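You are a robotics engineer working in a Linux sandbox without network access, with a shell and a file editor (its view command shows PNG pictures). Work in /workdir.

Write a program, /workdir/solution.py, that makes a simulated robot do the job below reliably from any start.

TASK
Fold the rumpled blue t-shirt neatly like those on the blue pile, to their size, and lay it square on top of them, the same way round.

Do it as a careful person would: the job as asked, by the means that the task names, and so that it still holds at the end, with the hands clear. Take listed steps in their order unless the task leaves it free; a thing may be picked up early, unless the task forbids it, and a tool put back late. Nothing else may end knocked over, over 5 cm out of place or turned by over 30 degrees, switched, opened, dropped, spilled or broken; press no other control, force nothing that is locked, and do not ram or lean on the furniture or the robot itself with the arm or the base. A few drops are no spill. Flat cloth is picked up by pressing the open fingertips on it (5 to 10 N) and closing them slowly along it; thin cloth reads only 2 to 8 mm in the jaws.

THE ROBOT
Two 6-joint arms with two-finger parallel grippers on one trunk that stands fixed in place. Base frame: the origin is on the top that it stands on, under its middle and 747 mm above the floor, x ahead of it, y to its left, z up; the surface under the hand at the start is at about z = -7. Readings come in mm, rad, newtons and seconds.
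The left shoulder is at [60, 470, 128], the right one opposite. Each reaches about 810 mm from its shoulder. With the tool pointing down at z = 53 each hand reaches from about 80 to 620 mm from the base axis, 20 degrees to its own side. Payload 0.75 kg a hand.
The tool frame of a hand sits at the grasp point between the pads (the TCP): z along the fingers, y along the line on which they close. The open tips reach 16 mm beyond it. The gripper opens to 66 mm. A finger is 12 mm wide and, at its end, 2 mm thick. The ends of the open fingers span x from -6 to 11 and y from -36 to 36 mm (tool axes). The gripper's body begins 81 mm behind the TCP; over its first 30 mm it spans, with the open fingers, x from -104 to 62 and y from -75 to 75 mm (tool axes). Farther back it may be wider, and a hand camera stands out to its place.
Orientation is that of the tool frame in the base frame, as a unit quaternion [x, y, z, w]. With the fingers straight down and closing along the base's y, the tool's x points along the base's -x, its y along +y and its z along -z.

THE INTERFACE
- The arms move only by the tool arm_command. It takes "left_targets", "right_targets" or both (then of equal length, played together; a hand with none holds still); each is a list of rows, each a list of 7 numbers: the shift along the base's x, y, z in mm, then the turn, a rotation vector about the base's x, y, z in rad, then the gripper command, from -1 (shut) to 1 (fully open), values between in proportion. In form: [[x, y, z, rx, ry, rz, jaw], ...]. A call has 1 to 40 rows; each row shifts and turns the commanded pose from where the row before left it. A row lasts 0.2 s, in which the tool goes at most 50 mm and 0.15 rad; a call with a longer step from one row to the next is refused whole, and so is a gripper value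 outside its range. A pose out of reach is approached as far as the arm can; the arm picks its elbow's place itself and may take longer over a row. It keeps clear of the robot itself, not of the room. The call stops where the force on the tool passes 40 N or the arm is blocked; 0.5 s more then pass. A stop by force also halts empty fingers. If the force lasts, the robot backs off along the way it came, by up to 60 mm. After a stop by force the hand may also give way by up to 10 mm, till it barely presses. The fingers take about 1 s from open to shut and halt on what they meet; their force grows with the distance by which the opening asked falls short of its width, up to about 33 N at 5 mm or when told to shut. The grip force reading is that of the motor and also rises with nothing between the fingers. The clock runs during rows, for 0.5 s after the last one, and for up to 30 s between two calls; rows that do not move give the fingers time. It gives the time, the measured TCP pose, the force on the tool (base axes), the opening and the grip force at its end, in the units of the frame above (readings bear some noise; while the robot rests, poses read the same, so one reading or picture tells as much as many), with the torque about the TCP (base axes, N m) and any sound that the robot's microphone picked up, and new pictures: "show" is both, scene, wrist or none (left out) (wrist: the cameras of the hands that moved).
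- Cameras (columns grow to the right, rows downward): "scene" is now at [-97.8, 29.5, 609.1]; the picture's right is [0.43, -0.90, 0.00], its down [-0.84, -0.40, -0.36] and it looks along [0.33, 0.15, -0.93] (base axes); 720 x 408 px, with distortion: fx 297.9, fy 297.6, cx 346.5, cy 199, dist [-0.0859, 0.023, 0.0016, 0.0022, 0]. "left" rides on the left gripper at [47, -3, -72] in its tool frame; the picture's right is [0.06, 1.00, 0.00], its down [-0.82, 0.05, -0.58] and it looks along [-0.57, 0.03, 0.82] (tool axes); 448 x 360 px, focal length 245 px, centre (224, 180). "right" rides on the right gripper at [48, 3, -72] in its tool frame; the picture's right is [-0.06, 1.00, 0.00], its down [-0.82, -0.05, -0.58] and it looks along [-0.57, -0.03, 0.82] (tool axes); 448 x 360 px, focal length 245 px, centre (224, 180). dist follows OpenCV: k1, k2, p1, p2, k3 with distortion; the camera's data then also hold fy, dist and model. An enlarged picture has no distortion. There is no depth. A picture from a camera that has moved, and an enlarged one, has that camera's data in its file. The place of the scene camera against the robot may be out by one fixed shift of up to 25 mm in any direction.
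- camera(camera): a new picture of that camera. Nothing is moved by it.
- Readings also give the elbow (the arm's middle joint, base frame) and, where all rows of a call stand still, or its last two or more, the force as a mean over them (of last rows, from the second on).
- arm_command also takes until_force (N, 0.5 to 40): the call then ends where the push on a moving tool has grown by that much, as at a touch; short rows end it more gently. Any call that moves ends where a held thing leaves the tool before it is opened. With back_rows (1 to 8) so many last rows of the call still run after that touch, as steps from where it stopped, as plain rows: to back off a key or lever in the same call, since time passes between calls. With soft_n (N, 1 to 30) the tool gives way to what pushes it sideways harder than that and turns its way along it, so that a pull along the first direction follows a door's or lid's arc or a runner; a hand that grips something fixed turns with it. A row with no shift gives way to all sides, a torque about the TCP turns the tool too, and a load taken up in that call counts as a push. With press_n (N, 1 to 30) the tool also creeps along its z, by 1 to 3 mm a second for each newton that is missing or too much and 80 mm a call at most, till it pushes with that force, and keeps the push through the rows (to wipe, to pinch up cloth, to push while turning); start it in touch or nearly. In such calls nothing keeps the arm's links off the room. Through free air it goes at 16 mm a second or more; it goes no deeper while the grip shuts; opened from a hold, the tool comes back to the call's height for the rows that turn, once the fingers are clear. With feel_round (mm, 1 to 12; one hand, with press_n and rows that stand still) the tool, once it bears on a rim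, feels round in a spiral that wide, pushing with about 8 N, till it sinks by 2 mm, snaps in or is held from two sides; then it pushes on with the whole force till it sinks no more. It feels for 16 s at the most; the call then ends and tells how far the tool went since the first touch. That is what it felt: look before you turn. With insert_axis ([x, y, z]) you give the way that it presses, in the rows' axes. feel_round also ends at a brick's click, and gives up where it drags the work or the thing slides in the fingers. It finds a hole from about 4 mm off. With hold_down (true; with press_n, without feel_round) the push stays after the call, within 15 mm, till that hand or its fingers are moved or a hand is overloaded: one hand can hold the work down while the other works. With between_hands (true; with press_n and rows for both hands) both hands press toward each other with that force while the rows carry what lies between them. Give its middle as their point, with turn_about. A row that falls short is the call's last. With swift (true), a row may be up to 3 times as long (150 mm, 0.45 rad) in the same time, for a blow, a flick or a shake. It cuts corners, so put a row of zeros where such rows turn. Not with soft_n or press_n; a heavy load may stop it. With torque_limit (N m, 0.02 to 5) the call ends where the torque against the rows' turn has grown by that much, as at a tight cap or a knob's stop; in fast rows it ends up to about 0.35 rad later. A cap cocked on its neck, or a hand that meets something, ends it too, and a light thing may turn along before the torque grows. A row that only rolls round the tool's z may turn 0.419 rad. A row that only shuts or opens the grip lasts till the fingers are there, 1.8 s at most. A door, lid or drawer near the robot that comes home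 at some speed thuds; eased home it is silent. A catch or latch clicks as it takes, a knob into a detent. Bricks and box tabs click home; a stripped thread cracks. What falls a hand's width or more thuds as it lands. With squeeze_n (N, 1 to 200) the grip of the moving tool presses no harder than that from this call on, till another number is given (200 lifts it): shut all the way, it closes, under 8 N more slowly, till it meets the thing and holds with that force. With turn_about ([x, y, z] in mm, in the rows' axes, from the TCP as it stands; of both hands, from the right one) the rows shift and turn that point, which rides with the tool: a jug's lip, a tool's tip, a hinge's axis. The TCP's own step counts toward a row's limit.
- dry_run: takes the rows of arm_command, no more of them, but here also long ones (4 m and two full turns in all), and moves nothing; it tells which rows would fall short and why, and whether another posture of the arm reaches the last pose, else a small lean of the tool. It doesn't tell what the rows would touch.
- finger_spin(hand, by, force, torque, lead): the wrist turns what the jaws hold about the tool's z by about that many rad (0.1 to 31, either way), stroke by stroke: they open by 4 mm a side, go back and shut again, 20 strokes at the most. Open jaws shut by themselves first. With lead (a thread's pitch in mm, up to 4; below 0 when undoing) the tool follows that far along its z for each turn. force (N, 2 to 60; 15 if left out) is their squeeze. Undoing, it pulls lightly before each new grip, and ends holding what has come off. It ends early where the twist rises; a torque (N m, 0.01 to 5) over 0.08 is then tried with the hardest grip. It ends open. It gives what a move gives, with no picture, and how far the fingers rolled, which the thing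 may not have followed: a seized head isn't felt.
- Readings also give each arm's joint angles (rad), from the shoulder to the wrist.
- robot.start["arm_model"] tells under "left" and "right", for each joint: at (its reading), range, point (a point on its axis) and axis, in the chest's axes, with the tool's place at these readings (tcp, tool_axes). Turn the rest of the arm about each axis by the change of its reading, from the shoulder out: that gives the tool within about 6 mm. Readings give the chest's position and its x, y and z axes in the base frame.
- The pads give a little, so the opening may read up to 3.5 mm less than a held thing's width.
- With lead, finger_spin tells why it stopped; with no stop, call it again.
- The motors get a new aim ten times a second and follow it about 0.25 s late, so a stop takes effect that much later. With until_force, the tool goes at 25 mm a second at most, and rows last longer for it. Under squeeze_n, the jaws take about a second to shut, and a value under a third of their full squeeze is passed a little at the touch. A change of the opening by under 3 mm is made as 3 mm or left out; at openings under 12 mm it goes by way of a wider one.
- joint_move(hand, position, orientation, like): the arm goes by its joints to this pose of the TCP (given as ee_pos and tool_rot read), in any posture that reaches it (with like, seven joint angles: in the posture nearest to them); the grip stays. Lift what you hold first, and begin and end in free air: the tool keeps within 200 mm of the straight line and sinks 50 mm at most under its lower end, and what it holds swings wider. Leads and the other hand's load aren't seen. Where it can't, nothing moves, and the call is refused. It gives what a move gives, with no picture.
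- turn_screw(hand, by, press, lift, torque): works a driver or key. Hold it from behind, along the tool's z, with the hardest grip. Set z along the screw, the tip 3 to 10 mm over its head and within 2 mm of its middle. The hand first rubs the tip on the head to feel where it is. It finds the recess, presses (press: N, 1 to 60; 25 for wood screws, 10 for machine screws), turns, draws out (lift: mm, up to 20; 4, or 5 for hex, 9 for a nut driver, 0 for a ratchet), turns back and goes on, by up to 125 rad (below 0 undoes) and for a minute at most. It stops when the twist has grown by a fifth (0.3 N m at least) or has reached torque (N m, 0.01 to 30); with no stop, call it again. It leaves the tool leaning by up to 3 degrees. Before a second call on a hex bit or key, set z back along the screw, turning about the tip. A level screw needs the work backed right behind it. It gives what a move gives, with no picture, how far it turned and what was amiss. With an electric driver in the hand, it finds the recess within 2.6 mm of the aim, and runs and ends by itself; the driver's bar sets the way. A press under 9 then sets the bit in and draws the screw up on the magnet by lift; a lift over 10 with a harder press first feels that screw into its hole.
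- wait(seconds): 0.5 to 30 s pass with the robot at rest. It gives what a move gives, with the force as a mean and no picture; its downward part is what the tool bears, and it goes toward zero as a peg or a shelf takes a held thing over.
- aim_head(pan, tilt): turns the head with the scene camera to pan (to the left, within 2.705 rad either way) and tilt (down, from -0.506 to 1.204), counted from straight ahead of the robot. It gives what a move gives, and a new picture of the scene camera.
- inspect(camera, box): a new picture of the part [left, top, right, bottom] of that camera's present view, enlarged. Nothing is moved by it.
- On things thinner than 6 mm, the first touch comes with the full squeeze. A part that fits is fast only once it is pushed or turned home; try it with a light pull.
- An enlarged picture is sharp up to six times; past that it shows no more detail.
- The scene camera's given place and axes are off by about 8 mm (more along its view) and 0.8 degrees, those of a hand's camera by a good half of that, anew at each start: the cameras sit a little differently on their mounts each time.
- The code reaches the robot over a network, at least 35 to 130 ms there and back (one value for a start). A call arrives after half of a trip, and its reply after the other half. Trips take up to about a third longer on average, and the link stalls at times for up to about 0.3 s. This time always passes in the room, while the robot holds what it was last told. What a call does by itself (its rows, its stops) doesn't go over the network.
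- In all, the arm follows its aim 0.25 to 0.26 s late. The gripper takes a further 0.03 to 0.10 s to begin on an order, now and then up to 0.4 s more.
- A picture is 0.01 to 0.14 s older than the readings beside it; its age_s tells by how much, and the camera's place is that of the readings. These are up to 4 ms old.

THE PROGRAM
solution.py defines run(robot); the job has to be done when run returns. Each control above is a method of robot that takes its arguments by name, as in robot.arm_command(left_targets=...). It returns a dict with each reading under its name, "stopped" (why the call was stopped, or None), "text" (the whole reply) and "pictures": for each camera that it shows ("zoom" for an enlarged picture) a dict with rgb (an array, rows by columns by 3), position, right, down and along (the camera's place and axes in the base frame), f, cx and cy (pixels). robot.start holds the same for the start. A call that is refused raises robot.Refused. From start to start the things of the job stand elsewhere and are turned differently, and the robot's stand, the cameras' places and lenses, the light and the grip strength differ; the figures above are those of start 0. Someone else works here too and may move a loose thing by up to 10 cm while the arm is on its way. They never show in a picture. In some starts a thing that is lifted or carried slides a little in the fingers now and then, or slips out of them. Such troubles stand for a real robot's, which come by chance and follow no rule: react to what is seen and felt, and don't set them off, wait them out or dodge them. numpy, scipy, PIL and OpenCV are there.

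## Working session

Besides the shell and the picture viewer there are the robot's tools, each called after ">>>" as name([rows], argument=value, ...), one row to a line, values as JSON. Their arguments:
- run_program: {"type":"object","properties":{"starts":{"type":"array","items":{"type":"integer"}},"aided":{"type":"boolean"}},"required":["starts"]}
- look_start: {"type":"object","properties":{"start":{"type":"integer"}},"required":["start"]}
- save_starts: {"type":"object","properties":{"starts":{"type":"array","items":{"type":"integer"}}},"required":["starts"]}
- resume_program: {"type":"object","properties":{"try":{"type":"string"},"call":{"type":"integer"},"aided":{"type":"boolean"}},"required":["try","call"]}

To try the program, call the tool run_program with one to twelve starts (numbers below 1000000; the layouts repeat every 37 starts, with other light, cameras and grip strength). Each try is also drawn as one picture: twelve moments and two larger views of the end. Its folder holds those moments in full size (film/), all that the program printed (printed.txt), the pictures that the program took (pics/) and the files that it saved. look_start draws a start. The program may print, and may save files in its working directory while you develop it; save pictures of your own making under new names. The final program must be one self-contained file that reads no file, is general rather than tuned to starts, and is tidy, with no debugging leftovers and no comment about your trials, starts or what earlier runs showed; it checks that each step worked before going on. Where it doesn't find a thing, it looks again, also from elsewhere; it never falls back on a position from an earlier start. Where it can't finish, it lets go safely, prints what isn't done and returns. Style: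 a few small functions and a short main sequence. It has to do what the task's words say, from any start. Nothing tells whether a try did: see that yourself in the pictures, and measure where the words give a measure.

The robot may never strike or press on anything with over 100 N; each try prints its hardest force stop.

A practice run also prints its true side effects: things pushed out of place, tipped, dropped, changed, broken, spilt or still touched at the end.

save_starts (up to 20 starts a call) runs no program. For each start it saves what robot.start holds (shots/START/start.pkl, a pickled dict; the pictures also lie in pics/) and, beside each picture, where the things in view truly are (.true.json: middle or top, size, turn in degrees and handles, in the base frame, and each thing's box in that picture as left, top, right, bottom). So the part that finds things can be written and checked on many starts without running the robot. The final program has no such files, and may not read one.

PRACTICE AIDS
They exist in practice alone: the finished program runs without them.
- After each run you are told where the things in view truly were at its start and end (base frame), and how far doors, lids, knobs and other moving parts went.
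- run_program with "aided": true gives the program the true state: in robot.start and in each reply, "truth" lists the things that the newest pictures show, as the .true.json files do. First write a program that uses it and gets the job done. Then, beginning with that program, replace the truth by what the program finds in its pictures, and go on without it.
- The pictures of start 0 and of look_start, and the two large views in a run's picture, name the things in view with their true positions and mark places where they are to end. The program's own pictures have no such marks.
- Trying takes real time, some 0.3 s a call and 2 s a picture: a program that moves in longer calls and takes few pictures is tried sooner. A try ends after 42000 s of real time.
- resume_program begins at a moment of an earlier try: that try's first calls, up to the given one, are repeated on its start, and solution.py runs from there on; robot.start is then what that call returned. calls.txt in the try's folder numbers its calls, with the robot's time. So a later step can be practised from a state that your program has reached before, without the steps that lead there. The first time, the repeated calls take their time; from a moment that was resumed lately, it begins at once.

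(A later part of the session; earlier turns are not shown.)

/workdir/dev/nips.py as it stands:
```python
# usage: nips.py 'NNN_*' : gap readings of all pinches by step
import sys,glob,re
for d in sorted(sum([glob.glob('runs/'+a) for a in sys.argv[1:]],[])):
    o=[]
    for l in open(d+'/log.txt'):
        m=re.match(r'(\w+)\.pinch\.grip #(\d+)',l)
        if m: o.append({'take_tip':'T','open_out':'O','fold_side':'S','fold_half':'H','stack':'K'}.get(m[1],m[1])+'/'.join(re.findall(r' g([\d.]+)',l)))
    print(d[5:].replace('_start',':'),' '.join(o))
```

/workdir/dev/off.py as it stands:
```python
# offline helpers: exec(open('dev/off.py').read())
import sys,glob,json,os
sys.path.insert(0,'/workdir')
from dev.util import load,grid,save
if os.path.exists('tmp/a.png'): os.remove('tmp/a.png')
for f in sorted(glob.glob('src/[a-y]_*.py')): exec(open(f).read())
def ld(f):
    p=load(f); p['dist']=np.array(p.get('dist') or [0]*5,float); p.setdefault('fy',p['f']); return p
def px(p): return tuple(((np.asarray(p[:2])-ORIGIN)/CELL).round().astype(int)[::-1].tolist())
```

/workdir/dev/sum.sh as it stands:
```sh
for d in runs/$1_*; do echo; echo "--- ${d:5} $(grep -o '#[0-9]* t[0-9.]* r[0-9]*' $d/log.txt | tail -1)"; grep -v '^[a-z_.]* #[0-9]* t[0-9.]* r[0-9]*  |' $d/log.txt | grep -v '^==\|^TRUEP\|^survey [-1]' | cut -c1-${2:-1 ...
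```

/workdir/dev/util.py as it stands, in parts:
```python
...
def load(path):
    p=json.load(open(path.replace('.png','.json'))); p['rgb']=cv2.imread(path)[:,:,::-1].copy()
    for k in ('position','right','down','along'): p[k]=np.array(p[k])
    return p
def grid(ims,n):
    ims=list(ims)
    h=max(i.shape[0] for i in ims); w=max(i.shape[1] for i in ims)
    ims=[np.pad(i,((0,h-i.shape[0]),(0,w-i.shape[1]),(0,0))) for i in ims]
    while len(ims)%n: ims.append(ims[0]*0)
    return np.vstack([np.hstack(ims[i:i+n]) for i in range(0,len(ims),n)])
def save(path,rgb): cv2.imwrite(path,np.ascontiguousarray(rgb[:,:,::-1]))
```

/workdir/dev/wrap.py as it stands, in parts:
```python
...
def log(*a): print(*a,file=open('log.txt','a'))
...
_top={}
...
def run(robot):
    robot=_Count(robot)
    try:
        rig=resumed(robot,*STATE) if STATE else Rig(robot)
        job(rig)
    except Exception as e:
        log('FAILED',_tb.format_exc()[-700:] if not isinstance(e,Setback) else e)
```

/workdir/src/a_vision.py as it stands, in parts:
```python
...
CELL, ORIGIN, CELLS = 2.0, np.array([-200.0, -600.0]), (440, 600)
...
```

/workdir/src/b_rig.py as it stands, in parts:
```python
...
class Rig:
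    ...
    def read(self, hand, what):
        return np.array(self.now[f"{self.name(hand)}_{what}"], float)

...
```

>>> run_program(starts=[41,46,43,60,45,58,62,39,42,48], aided=true)

```text
start 41: the program ran to its end; ended at 265 s after 135 calls; force stops 1, the hardest at 57 N; side effects: shop shirt is still touched; picture: runs/047_start41/film.png
truly, at the start (base frame, mm): rumpled blue t-shirt middle [126.0, 146.0, 23.0], its own corners (two of the hem, then the upper outer ends) [[143.0, 139.0, -2.0], [111.0, 197.0, -2.0], [91.0, 234.0, 2.0], [189.0, 70.0, -2.0]], the middle of its top edge [130.0, 261.0, -2.0], 24% lying open; folded blue t-shirt middle [84.0, -241.0, 49.0], turned -94.0 degrees; folded blue t-shirt middle [97.0, -243.0, 28.0], turned -93.0 degrees; folded blue t-shirt middle [89.0, -239.0, 7.0], turned -96.0 degrees
truly, at the end (base frame, mm): rumpled blue t-shirt middle [432.0, 107.0, 44.0], its own corners (two of the hem, then the upper outer ends) [[391.0, 132.0, 115.0], [427.0, 117.0, 74.0], [445.0, 117.0, 80.0], [401.0, 76.0, 38.0]], the middle of its top edge [364.0, 160.0, 64.0], 16% lying open; folded blue t-shirt middle [84.0, -242.0, 49.0], turned -94.0 degrees; folded blue t-shirt middle [97.0, -244.0, 28.0], turned -93.0 degrees; folded blue t-shirt middle [89.0, -240.0, 7.0], turned -96.0 degrees

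start 46: the program ran to its end; ended at 281 s after 149 calls; force stops 0; side effects: none; picture: runs/047_start46/film.png
truly, at the start (base frame, mm): rumpled blue t-shirt middle [225.0, 192.0, 26.0], its own corners (two of the hem, then the upper outer ends) [[241.0, 181.0, 1.0], [223.0, 245.0, 1.0], [210.0, 286.0, 5.0], [271.0, 104.0, 1.0]], the middle of its top edge [254.0, 303.0, 1.0], 23% lying open; folded blue t-shirt middle [160.0, -225.0, 52.0], turned -94.0 degrees; folded blue t-shirt middle [173.0, -226.0, 31.0], turned -92.0 degrees; folded blue t-shirt middle [165.0, -223.0, 10.0], turned -95.0 degrees
truly, at the end (base frame, mm): rumpled blue t-shirt middle [145.0, -228.0, 77.0], its own corners (two of the hem, then the upper outer ends) [[235.0, -135.0, 68.0], [213.0, -273.0, 76.0], [132.0, -239.0, 67.0], [153.0, -255.0, 73.0]], the middle of its top edge [218.0, -251.0, 64.0], 28% lying open; folded blue t-shirt middle [160.0, -225.0, 52.0], turned -94.0 degrees; folded blue t-shirt middle [173.0, -227.0, 31.0], turned -92.0 degrees; folded blue t-shirt middle [165.0, -223.0, 10.0], turned -95.0 degrees

start 43: the program ran to its end; ended at 441 s after 226 calls; force stops 0; side effects: shop shirt is still touched; picture: runs/047_start43/film.png
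truly, at the start (base frame, mm): rumpled blue t-shirt middle [147.0, -170.0, 20.0], its own corners (two of the hem, then the upper outer ends) [[128.0, -168.0, -4.0], [176.0, -215.0, -4.0], [206.0, -244.0, 0.0], [64.0, -116.0, -4.0]], the middle of its top edge [177.0, -281.0, -4.0], 24% lying open; folded blue t-shirt middle [137.0, 192.0, 47.0], turned 92.0 degrees; folded blue t-shirt middle [124.0, 193.0, 26.0], turned 93.0 degrees; folded blue t-shirt middle [133.0, 190.0, 5.0], turned 91.0 degrees
truly, at the end (base frame, mm): rumpled blue t-shirt middle [204.0, -36.0, 7.0], its own corners (two of the hem, then the upper outer ends) [[156.0, -129.0, 1.0], [253.0, -128.0, 4.0], [160.0, -63.0, 0.0], [232.0, -74.0, 10.0]], the middle of its top edge [180.0, -140.0, -4.0], 27% lying open; folded blue t-shirt middle [134.0, 201.0, 26.0], turned 91.0 degrees; folded blue t-shirt middle [147.0, 204.0, 47.0], turned 90.0 degrees; folded blue t-shirt middle [144.0, 202.0, 5.0], turned 92.0 degrees

start 60: the program ran to its end; ended at 300 s after 150 calls; force stops 0; side effects: none; picture: runs/047_start60/film.png
truly, at the start (base frame, mm): rumpled blue t-shirt middle [126.0, -220.0, 20.0], its own corners (two of the hem, then the upper outer ends) [[110.0, -211.0, -5.0], [135.0, -273.0, -5.0], [152.0, -312.0, -1.0], [71.0, -138.0, -5.0]], the middle of its top edge [111.0, -334.0, -5.0], 24% lying open; folded blue t-shirt middle [114.0, 224.0, 46.0], turned 96.0 degrees; folded blue t-shirt middle [101.0, 223.0, 25.0], turned 97.0 degrees
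truly, at the end (base frame, mm): rumpled blue t-shirt middle [145.0, 255.0, 64.0], its own corners (two of the hem, then the upper outer ends) [[229.0, 320.0, 51.0], [33.0, 304.0, 59.0], [183.0, 294.0, 69.0], [204.0, 89.0, -5.0]], the middle of its top edge [39.0, 182.0, 58.0], 36% lying open; folded blue t-shirt middle [114.0, 223.0, 46.0], turned 97.0 degrees; folded blue t-shirt middle [101.0, 223.0, 25.0], turned 97.0 degrees; folded blue t-shirt middle [110.0, 221.0, 4.0], turned 95.0 degrees

start 45: the program ran to its end; ended at 258 s after 126 calls; force stops 0; side effects: none; picture: runs/047_start45/film.png
truly, at the start (base frame, mm): rumpled blue t-shirt middle [295.0, -241.0, 19.0], its own corners (two of the hem, then the upper outer ends) [[276.0, -239.0, -5.0], [324.0, -285.0, -5.0], [355.0, -314.0, -1.0], [212.0, -188.0, -6.0]], the middle of its top edge [326.0, -351.0, -5.0], 24% lying open; folded blue t-shirt middle [176.0, 163.0, 45.0], turned 96.0 degrees
truly, at the end (base frame, mm): rumpled blue t-shirt middle [226.0, 241.0, 57.0], its own corners (two of the hem, then the upper outer ends) [[268.0, 192.0, 57.0], [121.0, 219.0, 60.0], [230.0, 217.0, 61.0], [290.0, 225.0, -6.0]], the middle of its top edge [173.0, 158.0, 59.0], 25% lying open; folded blue t-shirt middle [177.0, 160.0, 45.0], turned 95.0 degrees; folded blue t-shirt middle [166.0, 161.0, 24.0], turned 96.0 degrees; folded blue t-shirt middle [173.0, 161.0, 3.0], turned 95.0 degrees

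start 58: the program ran to its end; ended at 237 s after 112 calls; force stops 0; side effects: shop shirt is still touched; picture: runs/047_start58/film.png
truly, at the start (base frame, mm): rumpled blue t-shirt middle [279.0, -72.0, 22.0], its own corners (two of the hem, then the upper outer ends) [[260.0, -68.0, -2.0], [304.0, -118.0, -2.0], [333.0, -150.0, 2.0], [200.0, -12.0, -3.0]], the middle of its top edge [301.0, -184.0, -2.0], 24% lying open; folded blue t-shirt middle [237.0, 298.0, 49.0], turned 93.0 degrees; folded blue t-shirt middle [224.0, 298.0, 27.0], turned 94.0 degrees; folded blue t-shirt middle [233.0, 295.0, 7.0], turned 91.0 degrees
truly, at the end (base frame, mm): rumpled blue t-shirt middle [254.0, -71.0, 140.0], its own corners (two of the hem, then the upper outer ends) [[274.0, -36.0, 237.0], [299.0, 34.0, 94.0], [259.0, -63.0, 181.0], [282.0, -31.0, 147.0]], the middle of its top edge [304.0, -19.0, 213.0], 12% lying open; folded blue t-shirt middle [237.0, 298.0, 49.0], turned 93.0 degrees; folded blue t-shirt middle [224.0, 298.0, 27.0], turned 94.0 degrees; folded blue t-shirt middle [233.0, 295.0, 7.0], turned 91.0 degrees

start 62: the program ran to its end; ended at 239 s after 114 calls; force stops 0; side effects: shop shirt is still touched; picture: runs/047_start62/film.png
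truly, at the start (base frame, mm): rumpled blue t-shirt middle [173.0, -183.0, 22.0], its own corners (two of the hem, then the upper outer ends) [[156.0, -173.0, -3.0], [181.0, -235.0, -2.0], [198.0, -274.0, 2.0], [118.0, -100.0, -3.0]], the middle of its top edge [157.0, -297.0, -2.0], 24% lying open; folded blue t-shirt middle [216.0, 209.0, 48.0], turned 89.0 degrees; folded blue t-shirt middle [203.0, 210.0, 27.0], turned 91.0 degrees; folded blue t-shirt middle [212.0, 207.0, 6.0], turned 88.0 degrees
truly, at the end (base frame, mm): rumpled blue t-shirt middle [231.0, -47.0, 135.0], its own corners (two of the hem, then the upper outer ends) [[270.0, -32.0, 217.0], [312.0, -29.0, 87.0], [222.0, -51.0, 185.0], [259.0, -13.0, 149.0]], the middle of its top edge [300.0, -55.0, 192.0], 12% lying open; folded blue t-shirt middle [215.0, 206.0, 48.0], turned 88.0 degrees; folded blue t-shirt middle [205.0, 208.0, 27.0], turned 89.0 degrees; folded blue t-shirt middle [212.0, 207.0, 6.0], turned 88.0 degrees

start 39: the program ran to its end; ended at 300 s after 150 calls; force stops 0; side effects: none; picture: runs/047_start39/film.png
truly, at the start (base frame, mm): rumpled blue t-shirt middle [201.0, -207.0, 19.0], its own corners (two of the hem, then the upper outer ends) [[182.0, -202.0, -6.0], [222.0, -256.0, -6.0], [247.0, -289.0, -2.0], [128.0, -140.0, -6.0]], the middle of its top edge [212.0, -321.0, -6.0], 24% lying open; folded blue t-shirt middle [184.0, 232.0, 45.0], turned 87.0 degrees; folded blue t-shirt middle [171.0, 233.0, 24.0], turned 89.0 degrees; folded blue t-shirt middle [180.0, 230.0, 3.0], turned 86.0 degrees
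truly, at the end (base frame, mm): rumpled blue t-shirt middle [192.0, 224.0, 69.0], its own corners (two of the hem, then the upper outer ends) [[118.0, 194.0, 67.0], [113.0, 213.0, 66.0], [180.0, 191.0, 75.0], [157.0, 248.0, 70.0]], the middle of its top edge [87.0, 211.0, 57.0], 27% lying open; folded blue t-shirt middle [183.0, 228.0, 45.0], turned 86.0 degrees; folded blue t-shirt middle [172.0, 231.0, 24.0], turned 87.0 degrees; folded blue t-shirt middle [180.0, 230.0, 3.0], turned 86.0 degrees

start 42: the program ran to its end; ended at 247 s after 118 calls; force stops 1, the hardest at 40 N; side effects: shop shirt is still touched; picture: runs/047_start42/film.png
truly, at the start (base frame, mm): rumpled blue t-shirt middle [262.0, -199.0, 17.0], its own corners (two of the hem, then the upper outer ends) [[247.0, -187.0, -7.0], [264.0, -252.0, -7.0], [275.0, -293.0, -3.0], [219.0, -110.0, -8.0]], the middle of its top edge [231.0, -309.0, -7.0], 24% lying open; folded blue t-shirt middle [203.0, 244.0, 43.0], turned 94.0 degrees; folded blue t-shirt middle [190.0, 244.0, 22.0], turned 95.0 degrees; folded blue t-shirt middle [199.0, 241.0, 2.0], turned 92.0 degrees
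truly, at the end (base frame, mm): rumpled blue t-shirt middle [290.0, 242.0, 121.0], its own corners (two of the hem, then the upper outer ends) [[221.0, 172.0, 171.0], [228.0, 284.0, 157.0], [288.0, 202.0, 140.0], [271.0, 262.0, 125.0]], the middle of its top edge [218.0, 227.0, 166.0], 16% lying open; folded blue t-shirt middle [203.0, 245.0, 43.0], turned 93.0 degrees; folded blue t-shirt middle [190.0, 245.0, 22.0], turned 95.0 degrees; folded blue t-shirt middle [199.0, 242.0, 2.0], turned 92.0 degrees

start 48: the program ran to its end; ended at 237 s after 122 calls; force stops 0; side effects: shop shirt is still touched; picture: runs/047_start48/film.png
truly, at the start (base frame, mm): rumpled blue t-shirt middle [253.0, -268.0, 23.0], its own corners (two of the hem, then the upper outer ends) [[235.0, -262.0, -2.0], [273.0, -317.0, -1.0], [297.0, -352.0, 3.0], [182.0, -199.0, -2.0]], the middle of its top edge [261.0, -382.0, -1.0], 24% lying open; folded blue t-shirt middle [205.0, 158.0, 49.0], turned 92.0 degrees; folded blue t-shirt middle [191.0, 158.0, 28.0], turned 93.0 degrees
truly, at the end (base frame, mm): rumpled blue t-shirt middle [272.0, -81.0, 10.0], its own corners (two of the hem, then the upper outer ends) [[265.0, -144.0, 11.0], [318.0, -164.0, 9.0], [208.0, -119.0, 3.0], [294.0, -131.0, 8.0]], the middle of its top edge [272.0, -203.0, -1.0], 26% lying open; folded blue t-shirt middle [203.0, 152.0, 49.0], turned 89.0 degrees; folded blue t-shirt middle [193.0, 156.0, 28.0], turned 91.0 degrees; folded blue t-shirt middle [200.0, 155.0, 7.0], turned 90.0 degrees
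```

```bash
cd /workdir; bash dev/sum.sh 047 110; python3 dev/nips.py '047_*'; python3 dev/res.py 250 '047_*' -p
```

```text
--- 047_start39 #149 t299.8 r2470
OFFSET [0 0];0.99 a268 3.0 down 68696; [[-233,270],[210,264]] -> None;0.98 a128 3.4 up 68568; [[159,26],[-212,340]] -> (F1,[R]);0.97 a186 3.8 down 92768; [[-120,7],[-71,383]] -> (TURN,[L,R]);0.98 a178 3.6 up 84404; [[-72,13],[-75,382]] -> (TURN,[L,R]);0.98 a179 3.6 down 83916;F -1.5  310 435;F -1.5  258 412;F 0.5  170 419;F 0.0  170 428;PILE MOVED 120 fold_half.move [-1 -4 0 -1];SIGHT l [-6 10];SIGHT r [-26 4];F -3.0  174 225;OFFSET [ 4 -13];OFFSET [10 -9];
--- 047_start41 #135 t265.2 r2101
OFFSET [-0 0];take_tip.pinch.grip #17 t25.4 r53 stopped in row 1 Lhand): the force on the tool passed its limit at 57 N;SHORT 21 5 ["the arm would meet the robot's body; short by 0.0"];SHORT 22 5 ["the arm would meet the robot's body; short by 0.0"];SHORT 23 5 ["the arm would meet the robot's body; short by 0.0"];SHORT 24 5 ["the arm would meet the robot's body; short by 0.0"];0.83 a171 11.1 down 40844; [[70,-16],[-1,446]] -> None;0.97 a133 3.4 down 72604; [[135,16],[-206,330]] -> (F1,[R]);0.93 a181 7.5 up 82336; [[-73,2],[-71,387]] -> (TURN,[L,R]);0.95 a186 5.8 down 81520;F 1.5  297 434;F 1.5  252 422;F 1.0  175 435;F 1.0  174 433;SIGHT l [ 0 -22];SIGHT r [-4 10];F 4.0  184 227;swing.lay.move #135 t265.2 r2101 stopped in row 3 Rhand): the held thingLthe tool; the commanded po;SHORT 135 10 [];SETBACK an arm did not get to its place;
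--- 047_start42 #118 t246.8 r2146
OFFSET [0 0];0.97 a134 3.0 up 67248; [[155,26],[-191,319]] -> (F1,[R]);0.97 a193 4.0 down 89212; [[-124,9],[-64,383]] -> (TURN,[L,R]);0.98 a186 3.6 up 87288; [[-93,27],[-74,399]] -> (TURN,[L,R]);0.98 a187 4.2 down 83780;F 6.0  302 437;F 6.0  254 422;F 6.5  178 431;F 6.5  176 430;SIGHT l [-10 26];SIGHT r [-22 24];F -1.5  181 217;stack.lay.move #118 t246.8 r2146 stopped in row 7 Rhand): the force on the tool passed its limit at 40 N;SHORT 118 10 [];SETBACK an arm did not get to its place;
--- 047_start43 #226 t440.8 r3394
PILE MOVED 10 survey.park.move [-1 -7 0 -3];OFFSET [ 0 -0];0.79 a211 5.8 down 11180; [[-4,-13],[225,409]] -> None;PILE MOVED 53 pinch.press.grip [ 0 1 -3 0];PILE MOVED 55 take_tip.pinch.grip [0 0 3 0];0.8 a266 8.2 down 53948; [[-159,256],[145,285]] -> None;PILE MOVED 87 pinch.press.settle [4 8 9 0];PILE MOVED 89 take_tip.pinch.grip [7 7 0 4];PILE MOVED 90 take_tip.pinch.shift [-1 -2 -9 -1];PILE MOVED 95 take_tip.pinch.grip [ 1 5 0 -2];0.96 a131 4.9 up 64068; [[156,43],[-204,334]] -> (F1,[R]);0.98 a184 3.1 down 95832; [[-111,10],[-100,387]] -> (TURN,[L,R]);0.97 a184 3.9 up 86748; [[-90,21],[-78,382]] -> (TURN,[L,R]);0.98 a183 3.8 down 84720;F 0.0  310 432;F 0.0  248 418;F -3.0  177 426;F -1.5  175 428;SIGHT l [-32 22];SIGHT r [ 4 -10];F -4.5  195 217;SETBACK the fingers did not catch the cloth;
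--- 047_start45 #125 t257.9 r2302
OFFSET [0 0];0.95 a139 5.0 up 68052; [[147,12],[-162,299]] -> (F1,[R]);0.95 a195 5.5 down 89016; [[-121,6],[-65,382]] -> (TURN,[L,R]);0.95 a184 5.8 up 80368; [[-61,9],[-76,386]] -> (TURN,[L,R]);0.96 a184 6.1 down 78376;F 6.5  294 439;F 6.5  269 359;F 10.0  173 417;F 9.0  169 429;PILE MOVED 96 fold_half.move [ 1 -3 0 -1];SIGHT l [ -6 -12];SIGHT r [-26 0];F 3.5  172 219;stack.turn_over.move #114 t235.2 r2088 stopped in row 7 Rhand): the held thingLthe tool; the comman;SHORT 114 28 [];OFFSET [20 19];OFFSET [20 19];
--- 047_start46 #148 t281.2 r2468
OFFSET [-1 1];0.94 a207 6.1 down 54196; [[-118,10],[81,397]] -> None;0.96 a131 3.4 down 70828; [[147,23],[-221,337]] -> (F1,[R]);0.93 a179 6.5 up 78016; [[-65,13],[-74,393]] -> (TURN,[L,R]);0.94 a181 6.7 down 74880;F -1.5  285 414;F -1.5  224 377;F -1.0  183 408;F -1.0  174 416;SIGHT l [ -8 -14];SIGHT r [2 4];F -5.5  192 220;OFFSET [10 -9];OFFSET [11 -8];
--- 047_start48 #122 t236.9 r2142
PILE MOVED 10 survey.park.move [-2 -6 0 -3];OFFSET [0 0];0.98 a132 2.7 up 72196; [[153,15],[-176,293]] -> (F1,[R]);SHORT 43 30 ['joint 5 at its end (1 is at the shoulder); short by 6.0'];0.96 a189 5.3 down 90496; [[-121,12],[-77,378]] -> (TURN,[L,R]);0.94 a181 5.8 up 71804; [[-46,9],[-50,321]] -> (TURN,[L,R]);0.97 a183 4.8 down 77236;F 1.0  291 431;F 1.0  245 365;F 3.5  166 421;F 5.5  167 421;SIGHT l [-16 -36];SIGHT r [ 8 -10];F -2.0  176 234;SETBACK the fingers did not catch the cloth;
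--- 047_start58 #112 t237.1 r2071
OFFSET [0 0];0.98 a135 3.0 up 70464; [[150,16],[-183,316]] -> (F1,[R]);0.96 a190 5.0 down 91052; [[-126,-0],[-77,376]] -> (TURN,[L,R]);0.97 a185 4.0 up 84552; [[-81,18],[-71,394]] -> (TURN,[L,R]);0.96 a184 4.8 down 80564;F 3.5  303 431;F 3.5  240 394;F 5.0  178 419;F 5.0  174 422;SIGHT l [2 6];SIGHT r [-20 10];F 3.0  178 221;stack.turn_over.move #112 t237.1 r2071 stopped in row 10 Lhand): the held thing left the tool; the comman;SHORT 112 28 [];SETBACK the shirt slipped out of the fingers;
--- 047_start60 #149 t300.2 r2392
OFFSET [0 0];0.99 a275 3.8 down 65640; [[-215,255],[220,259]] -> None;0.96 a139 4.7 up 67168; [[158,5],[-197,343]] -> (F1,[R]);0.95 a196 5.1 down 85684; [[-121,4],[-59,379]] -> (TURN,[L,R]);0.98 a187 3.7 up 85228; [[-82,13],[-73,393]] -> (TURN,[L,R]);0.97 a186 3.9 down 85160;F 5.0  311 433;F 5.0  271 422;F 7.0  181 428;F 7.5  178 428;SIGHT l [10 32];SIGHT r [-14 36];F 13.5  197 215;OFFSET [ 2 -23];OFFSET [ -2 -28];
--- 047_start62 #114 t238.9 r2125
OFFSET [0 0];0.97 a128 3.6 up 69932; [[164,24],[-188,302]] -> (F1,[R]);0.96 a188 4.7 down 89880; [[-122,2],[-71,377]] -> (TURN,[L,R]);0.96 a180 5.2 up 78288; [[-61,12],[-61,387]] -> (TURN,[L,R]);0.98 a180 3.8 down 80664;F 0.0  306 432;F 0.0  246 402;F 1.5  173 426;F 3.5  173 426;PILE MOVED 96 fold_half.move [-1 -3 0 -1];SIGHT l [-26 6];SIGHT r [-40 -4];F -1.5  175 222;stack.turn_over.move #114 t238.9 r2125 stopped in row 7 Lhand): the held thing left the tool; the command;SHORT 114 28 [];SETBACK the shirt slipped out of the fingers;
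047:39 T3.0 T3.0 T2.7 T3.1 O3.7 O3.2/3.9 O4.0/3.0 S3.2/2.4 H3.3/3.5 swing6.4/8.1
047:41 T31.7 T2.4 T2.4 T2.4 T2.0 O3.3 O2.2/3.5 S3.3/2.4 H2.4/2.9 swing9.7/7.5
047:42 T3.1 T3.6 O3.6 O3.8/3.8 O3.8/3.6 S1.9/2.4 H4.3/2.9 swing6.7/8.4
047:43 T0.0 T1.6 T3.5 T0.0 T0.0 T3.5 T2.8 T0.0 T0.0 T2.8 T3.0 O3.9 O3.7/4.6 O3.9/3.5 S2.3/0.0 S0.0 S3.7 H3.7/0.0 H0.0 H5.5 swing6.9/3.7 swing3.5 swing0.0
047:45 T7.2 T2.4 O4.8 O4.8/4.0 O4.0/4.4 S3.2/2.4 H3.6/3.2 swing9.6/9.6
047:46 T2.9 T2.3 T2.5 T2.9 O3.4 O3.4/3.2 S4.3/2.3 H2.9/3.1 swing7.0/7.0 swing5.2
047:48 T6.1 T2.0 O3.7 O3.7/3.1 O3.7/3.7 S2.7/3.4 H2.7/1.7 swing7.8/3.4 swing3.1 swing2.0
047:58 T3.2 T2.9 O4.3 O5.4/4.3 O3.6/2.9 S2.5/2.5 H4.0/3.2 swing7.2/10.1
047:60 T3.7 T4.0 T2.2 T2.5 O3.4 O4.0/4.7 O4.0/4.3 S2.2/1.6 H4.0/5.6 swing7.8/7.4
047:62 T3.4 T3.2 O3.5 O4.1/4.6 O3.8/3.7 S2.2/2.4 H3.4/2.8 swing7.0/9.7
```

View /workdir/tmp/a.png

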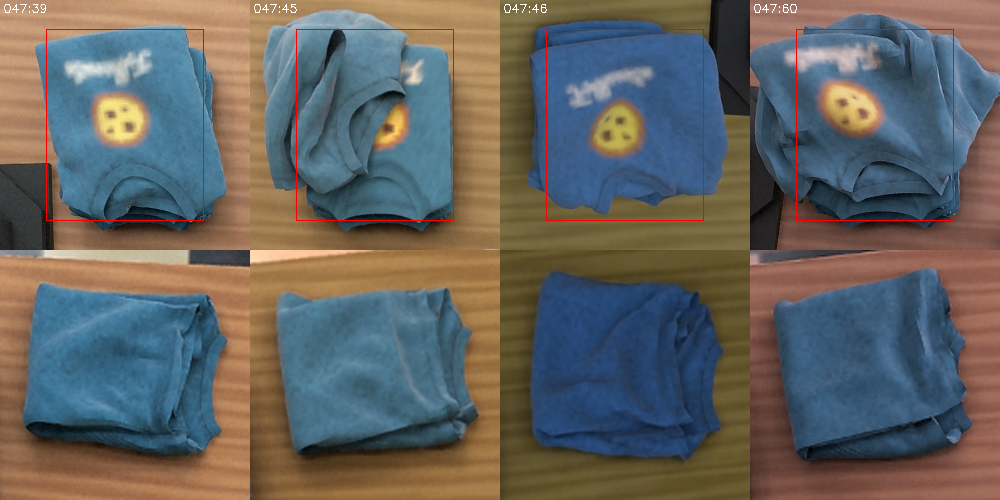

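```bash
cd /workdir && for s in 047_start42 047_start58 047_start62 047_start45 047_start39 046_start39 046_start40; do echo $s; sed -n '/== stack/,$p' runs/$s/log.txt | grep -v "press\|release\|park\|OFFS\|TRUE\|SHORT" | sed 's/ t[0-9.]* r[0-9]* / /; s/ T\[.*//; s/^stack\.//; s/stopped in row/st/; s/the commanded.*|l/|l/; s/  */ /g' | cut -c1-200; done
```

```text
047_start42
== stack
swing.pinch.grip #110 |l [377,-88,5] h-90 t26 F[-7,12,11] g6.7 |r [232,-75,-4] h-89 t8 F[2,2,16] g8.4 
swing.pinch.shift #111 |l [370,-85,16] h-91 t25 F[-3,3,2] g5.3 |r [226,-86,7] h-88 t7 F[3,-2,-6] g7.7 
swing.move #112 |l [238,91,245] h3 t31 F[4,-12,2] g5.3 |r [242,-47,256] h3 t25 F[-7,-5,-8] g7.4 
turn_over.move #114 |l [234,101,255] h-172 t53 F[-5,-10,-5] g4.8 |r [243,-50,237] h-177 t49 F[5,23,3] g7.7 
lay.move #116 |l [315,320,254] h-178 t34 F[-8,-16,-5] g5.3 |r [316,177,247] h-174 t60 F[-9,-1,-5] g7.4 
lay.move #117 |l [322,331,199] h-175 t26 F[10,-19,5] g6.0 |r [321,184,203] h-174 t56 F[-11,1,-6] g7.4 
lay.move #118 st 7 (right hand): the force on the tool passed its limit at 40 N (t |l [250,326,179] h-176 t28 F[-6,-11,-5] g4.1 |r [253,178,169] h-176 t46 F[-7,-5,-5] g7.4 
SETBACK an arm did not get to its place
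047_start58
== stack
swing.pinch.grip #108 |l [354,-87,4] h-87 t24 F[-3,0,12] g7.2 |r [232,-86,2] h-87 t9 F[5,-6,12] g10.1 
swing.pinch.shift #109 |l [348,-83,15] h-87 t22 F[-13,13,-4] g6.8 |r [227,-92,16] h-86 t8 F[5,2,-5] g8.6 
swing.move #110 |l [241,83,259] h3 t30 F[2,-21,-1] g6.8 |r [234,-43,262] h3 t26 F[-5,7,-7] g8.3 
turn_over.move #112 st 10 (left hand): the held thing left the tool; |l [242,109,256] h-39 t59 F[2,-2,2] g0.0 |r [253,-63,243] h48 t46 F[-1,0,0] g7.9 
SETBACK the shirt slipped out of the fingers
047_start62
== stack
swing.pinch.grip #110 |l [341,-100,-2] h-92 t23 F[-10,10,7] g7.0 |r [214,-90,3] h-87 t8 F[6,3,12] g9.7 
swing.pinch.shift #111 |l [337,-95,10] h-92 t22 F[-12,10,-3] g6.2 |r [210,-99,18] h-87 t7 F[4,-2,-6] g8.9 
swing.move #112 |l [250,84,263] h-0 t30 F[3,-18,3] g6.5 |r [232,-44,264] h-0 t26 F[-5,-3,-6] g8.5 
turn_over.move #114 st 7 (left hand): the held thing left the tool; |l [242,104,257] h-22 t56 F[1,-2,2] g0.0 |r [245,-56,241] h21 t47 F[0,1,-1] g8.0 
SETBACK the shirt slipped out of the fingers
047_start45
== stack
swing.pinch.grip #110 |l [336,-144,4] h-87 t35 F[0,-6,12] g9.6 |r [219,-145,0] h-86 t8 F[5,-2,8] g9.6 
swing.pinch.shift #111 |l [332,-138,5] h-87 t33 F[-5,-1,-1] g8.4 |r [217,-150,20] h-86 t7 F[3,0,-7] g8.8 
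swing.move #112 |l [241,80,262] h5 t31 F[2,-22,1] g8.0 |r [236,-38,258] h5 t26 F[-6,5,-7] g8.8 
turn_over.move #114 st 7 (right hand): the held thing left the tool; |l [240,104,253] h-14 t55 F[1,-1,1] g7.2 |r [258,-58,238] h27 t47 F[-1,-2,-2] g0.4 
lay.move #116 |l [288,244,255] h-174 t46 F[-7,0,-4] g6.8 |r [303,100,252] h-174 t43 F[-8,-14,-7] g0.4 
lay.move #117 |l [295,245,204] h-174 t41 F[8,-2,2] g6.8 |r [306,102,188] h-175 t44 F[10,16,3] g0.4 
lay.move #118 |l [151,231,121] h-175 t42 F[6,-4,1] g6.8 |r [167,84,124] h-174 t45 F[4,12,-1] g0.4 
lay.settle #119 |l [115,226,76] h-175 t42 F[3,2,5] g6.8 |r [130,82,92] h-173 t47 F[3,2,4] g0.4 
047_start39
== stack
swing.pinch.grip #134 |l [316,-105,0] h-94 t23 F[-2,1,10] g6.4 |r [191,-90,1] h-85 t8 F[4,4,10] g8.1 
swing.pinch.shift #135 |l [313,-99,8] h-94 t22 F[-8,8,-3] g6.0 |r [189,-98,16] h-84 t7 F[3,0,-7] g7.7 
swing.move #136 |l [255,86,268] h-2 t31 F[3,-13,2] g5.9 |r [231,-46,265] h-3 t25 F[-5,-4,-6] g7.4 
turn_over.move #138 |l [239,99,260] h-179 t53 F[-8,-4,-6] g5.6 |r [238,-48,249] h176 t49 F[6,20,4] g7.7 
lay.move #140 |l [312,294,257] h177 t33 F[-1,-10,-6] g5.7 |r [301,150,261] h-180 t52 F[-5,-7,-7] g7.4 
lay.move #141 |l [310,301,217] h177 t26 F[8,-14,3] g5.8 |r [301,155,214] h178 t46 F[-8,-4,-5] g7.6 
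lay.move #142 |l [165,313,125] h179 t30 F[6,-17,2] g6.2 |r [167,157,116] h178 t45 F[3,30,2] g8.0 
lay.settle #143 |l [131,307,74] h178 t28 F[1,-11,7] g6.1 |r [128,157,85] h179 t46 F[2,15,4] g7.5 
046_start39
== stack
pinch.grip #108 |l [297,-88,-1] h-89 t23 F[-5,3,11] g8.3 |r [175,-83,-1] h-82 t8 F[6,-3,14] g7.8 
pinch.shift #109 |l [294,-81,4] h-89 t21 F[-7,6,-2] g7.6 |r [173,-91,12] h-82 t8 F[5,-1,-6] g7.1 
move #110 |l [256,86,255] h-1 t50 F[5,-11,3] g7.2 |r [233,-41,250] h-2 t49 F[5,11,2] g6.6 
move #112 |l [238,95,249] h-179 t52 F[-8,-8,-6] g7.3 |r [236,-49,240] h177 t48 F[8,22,4] g7.0 
move #114 |l [304,295,249] h177 t31 F[6,-15,4] g7.4 |r [294,154,247] h-178 t51 F[-4,-4,-4] g6.9 
move #115 |l [302,304,206] h178 t26 F[0,-12,4] g7.4 |r [296,162,202] h179 t46 F[-8,-3,-6] g7.0 
move #116 |l [171,310,114] h-180 t30 F[6,-20,2] g7.5 |r [175,161,107] h178 t45 F[4,33,0] g7.0 
settle #118 |l [135,306,71] h179 t28 F[-4,-13,-1] g7.7 |r [134,160,81] h179 t45 F[1,22,1] g6.9 
046_start40
== stack
pinch.grip #105 |l [325,-99,4] h-88 t24 F[-1,-6,13] g7.0 |r [203,-94,2] h-86 t8 F[4,1,12] g7.9 
pinch.shift #106 |l [322,-92,9] h-88 t22 F[-7,7,-1] g6.5 |r [200,-101,18] h-86 t7 F[5,-1,-6] g7.6 
move #107 |l [251,84,263] h3 t50 F[4,-15,2] g6.3 |r [239,-39,261] h1 t49 F[4,12,2] g7.4 
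move #109 |l [236,94,259] h-177 t52 F[-8,-7,-6] g6.5 |r [238,-47,250] h180 t49 F[8,20,5] g7.6 
move #111 |l [358,283,258] h-180 t49 F[-11,-8,-6] g6.7 |r [355,143,252] h-176 t57 F[-7,-4,-4] g7.4 
move #112 |l [365,290,205] h-179 t33 F[11,-11,1] g6.8 |r [361,150,210] h-179 t51 F[-9,-6,-5] g7.4 
move #113 |l [219,289,129] h-178 t30 F[8,-16,0] g7.2 |r [230,143,116] h-179 t45 F[6,28,0] g7.7 
settle #115 |l [186,287,78] h-179 t30 F[7,-16,2] g7.4 |r [193,141,79] h-178 t45 F[4,25,-1] g7.6 
```

```bash
cd /workdir && python3 - <<'EOF'
exec(open('dev/off.py').read())
o=[]
for s in ('047_start42','047_start58','047_start62','047_start39','047_start60','047_start46','046_start39'):
    for f in sorted(glob.glob(f'runs/{s}/v*_wp.png'))[:3]:
        im=np.ascontiguousarray(cv2.resize(cv2.imread(f)[...,::-1],(220,220))); cv2.putText(im,s[:3]+':'+s[-2:],(3,12),0,.4,(255,255,0),1); o.append(im)
save('tmp/a.png',grid(o,6))
EOF
```

```text
(no output)
```

View /workdir/tmp/a.png

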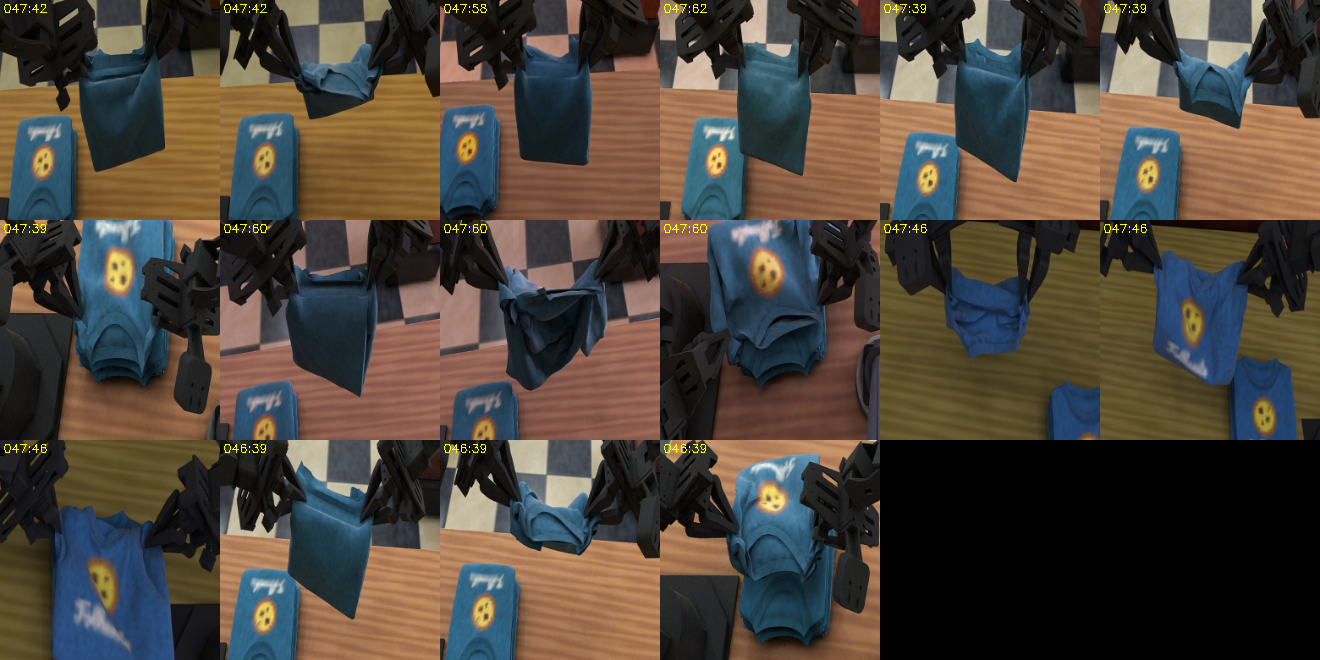

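```bash
cd /workdir && cat > dev/packs.py <<'EOF'
# usage: packs.py px run... -> the packets as seen after fold_half, with the pinch marks
exec(open('dev/off.py').read())
import re
n=int(sys.argv[1]); o=[]
for d in sorted(sum([glob.glob('runs/'+x) for x in sys.argv[2:]],[])):
    s=open(d+'/log.txt').read()
    for m in re.finditer(r'#(\d+)[^\n]*\nFOLDED[^\n]*\n== stack',s):
        k=int(m[1])+1; z=np.load(f'{d}/m{k:03d}.npz'); c=np.argwhere(z['mask']).mean(0).astype(int)
        im=cv2.imread(f'{d}/v{k:03d}_top.png')[...,::-1]; r,q=CELLS[0]-1-c[0]-70,CELLS[1]-1-c[1]-110
        im=np.ascontiguousarray((255*(cv2.resize(im[r-62:r+62,q-68:q+68],(n,n*62//68),interpolation=cv2.INTER_CUBIC)/255)**.75).astype(np.uint8))
        cv2.putText(im,d[5:].replace('_start',':'),(3,12),0,0.4,(255,255,255),1); o.append(im)
save('tmp/a.png',grid(o,min(len(o),1500//n)))
EOF
python3 dev/packs.py 210 '046_*' '047_*'; for s in 047_start43 047_start48; do sed -n '/== stack/,$p' runs/$s/log.txt | grep  "grip" | sed 's/ t[0-9.]* r[0-9]* / /; s/ T\[.*//; s/^stack\.//; s/  */ /g' | cut -c1-200; done
```

```text
pinch.press.grip #213 |l [277,-97,0] h-95 t23 F[0,2,9] g66.0 |r [119,-81,-3] h-75 t7 F[0,0,12] g66.0 
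pinch.press.grip #214 |l [277,-97,0] h-95 t23 F[-1,4,10] g66.0 |r [119,-81,-4] h-75 t7 F[-1,-1,10] g66.0 
swing.pinch.grip #215 |l [262,-104,2] h-95 t24 F[-6,1,16] g6.9 |r [123,-79,-3] h-75 t8 F[3,6,10] g3.7 
pinch.press.grip #218 |r [125,-77,9] h-74 t19 F[1,1,4] g66.0 
pinch.press.grip #219 |r [125,-77,-4] h-74 t20 F[1,-6,20] g66.0 
swing.pinch.grip #220 |r [126,-76,-6] h-75 t20 F[3,2,6] g3.5 
pinch.press.grip #223 |r [112,-77,8] h-75 t11 F[0,1,4] g66.0 
pinch.press.grip #224 |r [112,-77,-3] h-75 t11 F[0,-5,23] g66.0 
swing.pinch.grip #225 |r [103,-77,-8] h-75 t10 F[-8,-2,10] g0.0 
pinch.press.grip #111 |l [323,-155,1] h-92 t37 F[3,-2,7] g66.0 |r [186,-145,5] h-87 t7 F[0,-2,13] g65.6 
pinch.press.grip #112 |l [324,-156,1] h-92 t38 F[3,-3,13] g65.6 |r [186,-145,5] h-87 t7 F[0,-2,12] g65.6 
swing.pinch.grip #113 |l [318,-161,3] h-92 t39 F[-5,5,12] g7.8 |r [186,-146,3] h-87 t7 F[0,-1,4] g3.4 
pinch.press.grip #116 |r [193,-143,9] h-88 t25 F[-5,-8,24] g65.6 
swing.pinch.grip #117 |r [193,-144,5] h-88 t25 F[-1,2,4] g3.1 
pinch.press.grip #120 |r [180,-143,5] h-87 t13 F[-1,-2,15] g66.0 
swing.pinch.grip #121 |r [180,-143,3] h-87 t13 F[0,-3,3] g2.0 
```

View /workdir/tmp/a.png

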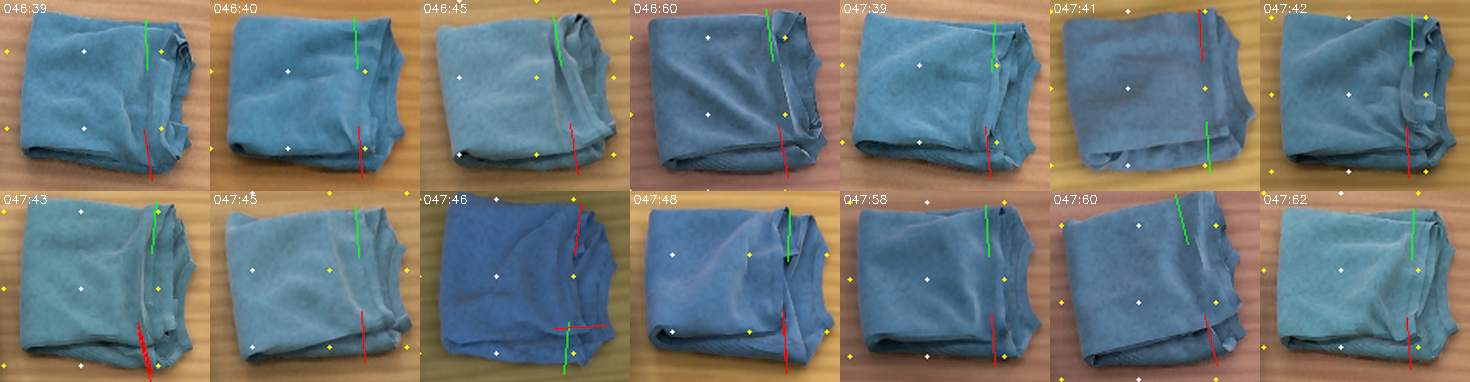

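```bash
cd /workdir && python3 - <<'EOF'
exec(open('dev/off.py').read())
o=[]
for h in 'lr':
  for s in (39,42,43,48,58,60,62):
    for f in sorted(glob.glob(f'runs/047_start{s}/v*_w{h}.png'))[:1]:
        im=np.ascontiguousarray(cv2.resize(cv2.imread(f)[...,::-1],(210,210))); cv2.putText(im,f'{s}{h}',(3,12),0,.4,(255,255,0),1); o.append(im)
save('tmp/a.png',grid(o,7))
EOF
for s in 43 48 60 58; do sed -n '/== fold_half/,/== stack/p' runs/047_start$s/log.txt | grep -v "press\|park\|FOLDED\|==\|release.move\|pinch.shift" | sed 's/ t[0-9.]* r[0-9]* / /; s/^fold_half\.//; s/ F\[[^]]*\]//g; s/  */ /g' | cut -c1-200; done
```

```text
pinch.grip #189 |l [303,11,-2] h-1 t4 g3.7 |r [166,30,1] h-2 t31 g0.0 T[[201,35,5],[271,15,17],[178,-302,4],[240,-306,30],[197,-383,-4]]
pinch.grip #194 |r [166,39,3] h-1 t32 g0.0 T[[200,34,5],[271,15,17],[178,-302,4],[240,-306,30],[197,-383,-4]]
pinch.grip #199 |r [170,10,3] h-2 t30 g5.5 T[[176,34,19],[272,16,16],[171,-286,4],[235,-288,28],[188,-368,-4]]
move #201 |l [301,-59,57] h-2 t6 g3.5 |r [160,-63,52] h-1 t30 g3.5 T[[170,-57,71],[267,-64,78],[157,-50,3],[227,-53,25],[172,-132,-4]]
SIGHT l [-32. 22.]
SIGHT r [ 4. -10.]
settle #204 |l [283,-73,24] h-1 t6 g3.5 |r [145,-81,28] h-2 t30 g3.5 T[[151,-75,44],[248,-76,45],[155,-52,0],[228,-58,11],[171,-132,-4]]
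release.grip #205 |l [282,-73,24] h-1 t6 g26.5 |r [145,-81,27] h-1 t30 g26.5 T[[160,-104,29],[247,-98,34],[155,-51,0],[229,-58,12],[171,-132,-4]]
release.shift #206 |l [282,-102,25] h-1 t6 g26.5 |r [144,-119,29] h-2 t30 g26.5 T[[151,-119,2],[247,-115,17],[155,-52,0],[229,-58,12],[171,-133,-4]]
pinch.grip #97 |l [341,-14,-2] h6 t5 g2.7 |r [223,-9,0] h6 t31 g1.7 T[[257,7,10],[301,10,9],[220,-324,2],[310,-328,21],[285,-406,-1]]
move #99 |l [336,-96,57] h6 t17 g2.4 |r [210,-91,51] h5 t30 g1.7 T[[246,-81,53],[295,-95,71],[189,-107,3],[278,-110,21],[255,-189,-1]]
SIGHT l [-16. -36.]
SIGHT r [ 8. -10.]
settle #102 |l [332,-138,22] h6 t25 g2.4 |r [213,-144,26] h6 t30 g1.7 T[[248,-130,27],[298,-142,37],[188,-109,2],[278,-118,18],[250,-193,-1]]
release.grip #103 |l [332,-140,23] h6 t26 g26.5 |r [213,-144,26] h6 t30 g25.5 T[[246,-129,18],[292,-150,26],[187,-109,2],[278,-117,17],[250,-193,-1]]
release.shift #104 |l [334,-163,23] h6 t26 g26.5 |r [217,-181,30] h5 t30 g25.5 T[[247,-130,14],[290,-153,22],[187,-109,2],[279,-118,17],[250,-193,-1]]
pinch.grip #117 |l [305,92,-7] h8 t3 g4.0 |r [172,88,6] h18 t37 g5.6 T[[215,81,32],[266,88,11],[225,-234,4],[301,-208,11],[256,-313,-4]]
move #119 |l [317,-52,50] h7 t5 g3.7 |r [179,-52,52] h17 t30 g5.0 T[[229,-84,62],[278,-69,77],[173,-43,3],[251,-20,15],[202,-122,-4]]
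SIGHT l [10. 32.]
SIGHT r [-14. 36.]
settle #122 |l [314,-39,22] h7 t2 g3.7 |r [178,-45,31] h17 t31 g5.0 T[[221,-85,46],[282,-62,51],[171,-42,3],[250,-19,12],[202,-122,-4]]
release.grip #123 |l [314,-39,21] h7 t2 g25.7 |r [178,-45,29] h17 t30 g26.0 T[[219,-104,27],[292,-81,38],[171,-43,5],[250,-19,12],[202,-122,-4]]
release.shift #124 |l [319,-71,22] h7 t1 g25.7 |r [180,-83,22] h17 t30 g26.0 T[[218,-113,-2],[283,-109,12],[170,-44,5],[250,-19,13],[202,-122,-4]]
pinch.grip #93 |l [364,92,0] h5 t4 g4.0 |r [243,91,1] h5 t31 g3.2 T[[271,101,23],[321,96,16],[255,-223,8],[345,-224,16],[305,-305,-2]]
move #95 |l [366,-54,57] h5 t11 g3.6 |r [238,-61,46] h5 t30 g3.2 T[[273,-64,52],[323,-61,73],[237,-47,6],[327,-47,17],[287,-128,-2]]
SIGHT l [2. 6.]
SIGHT r [-20. 10.]
settle #98 |l [356,-65,24] h5 t11 g3.6 |r [233,-75,25] h5 t30 g3.2 T[[267,-79,32],[320,-81,39],[236,-48,3],[323,-47,13],[287,-128,-2]]
release.grip #99 |l [356,-65,23] h5 t11 g26.6 |r [232,-76,24] h5 t30 g25.9 T[[267,-88,27],[321,-98,25],[236,-48,4],[323,-46,14],[287,-128,-2]]
release.shift #100 |l [360,-91,24] h5 t11 g26.6 |r [234,-112,30] h5 t30 g25.9 T[[267,-99,8],[318,-104,13],[236,-48,4],[324,-46,14],[287,-128,-2]]
```

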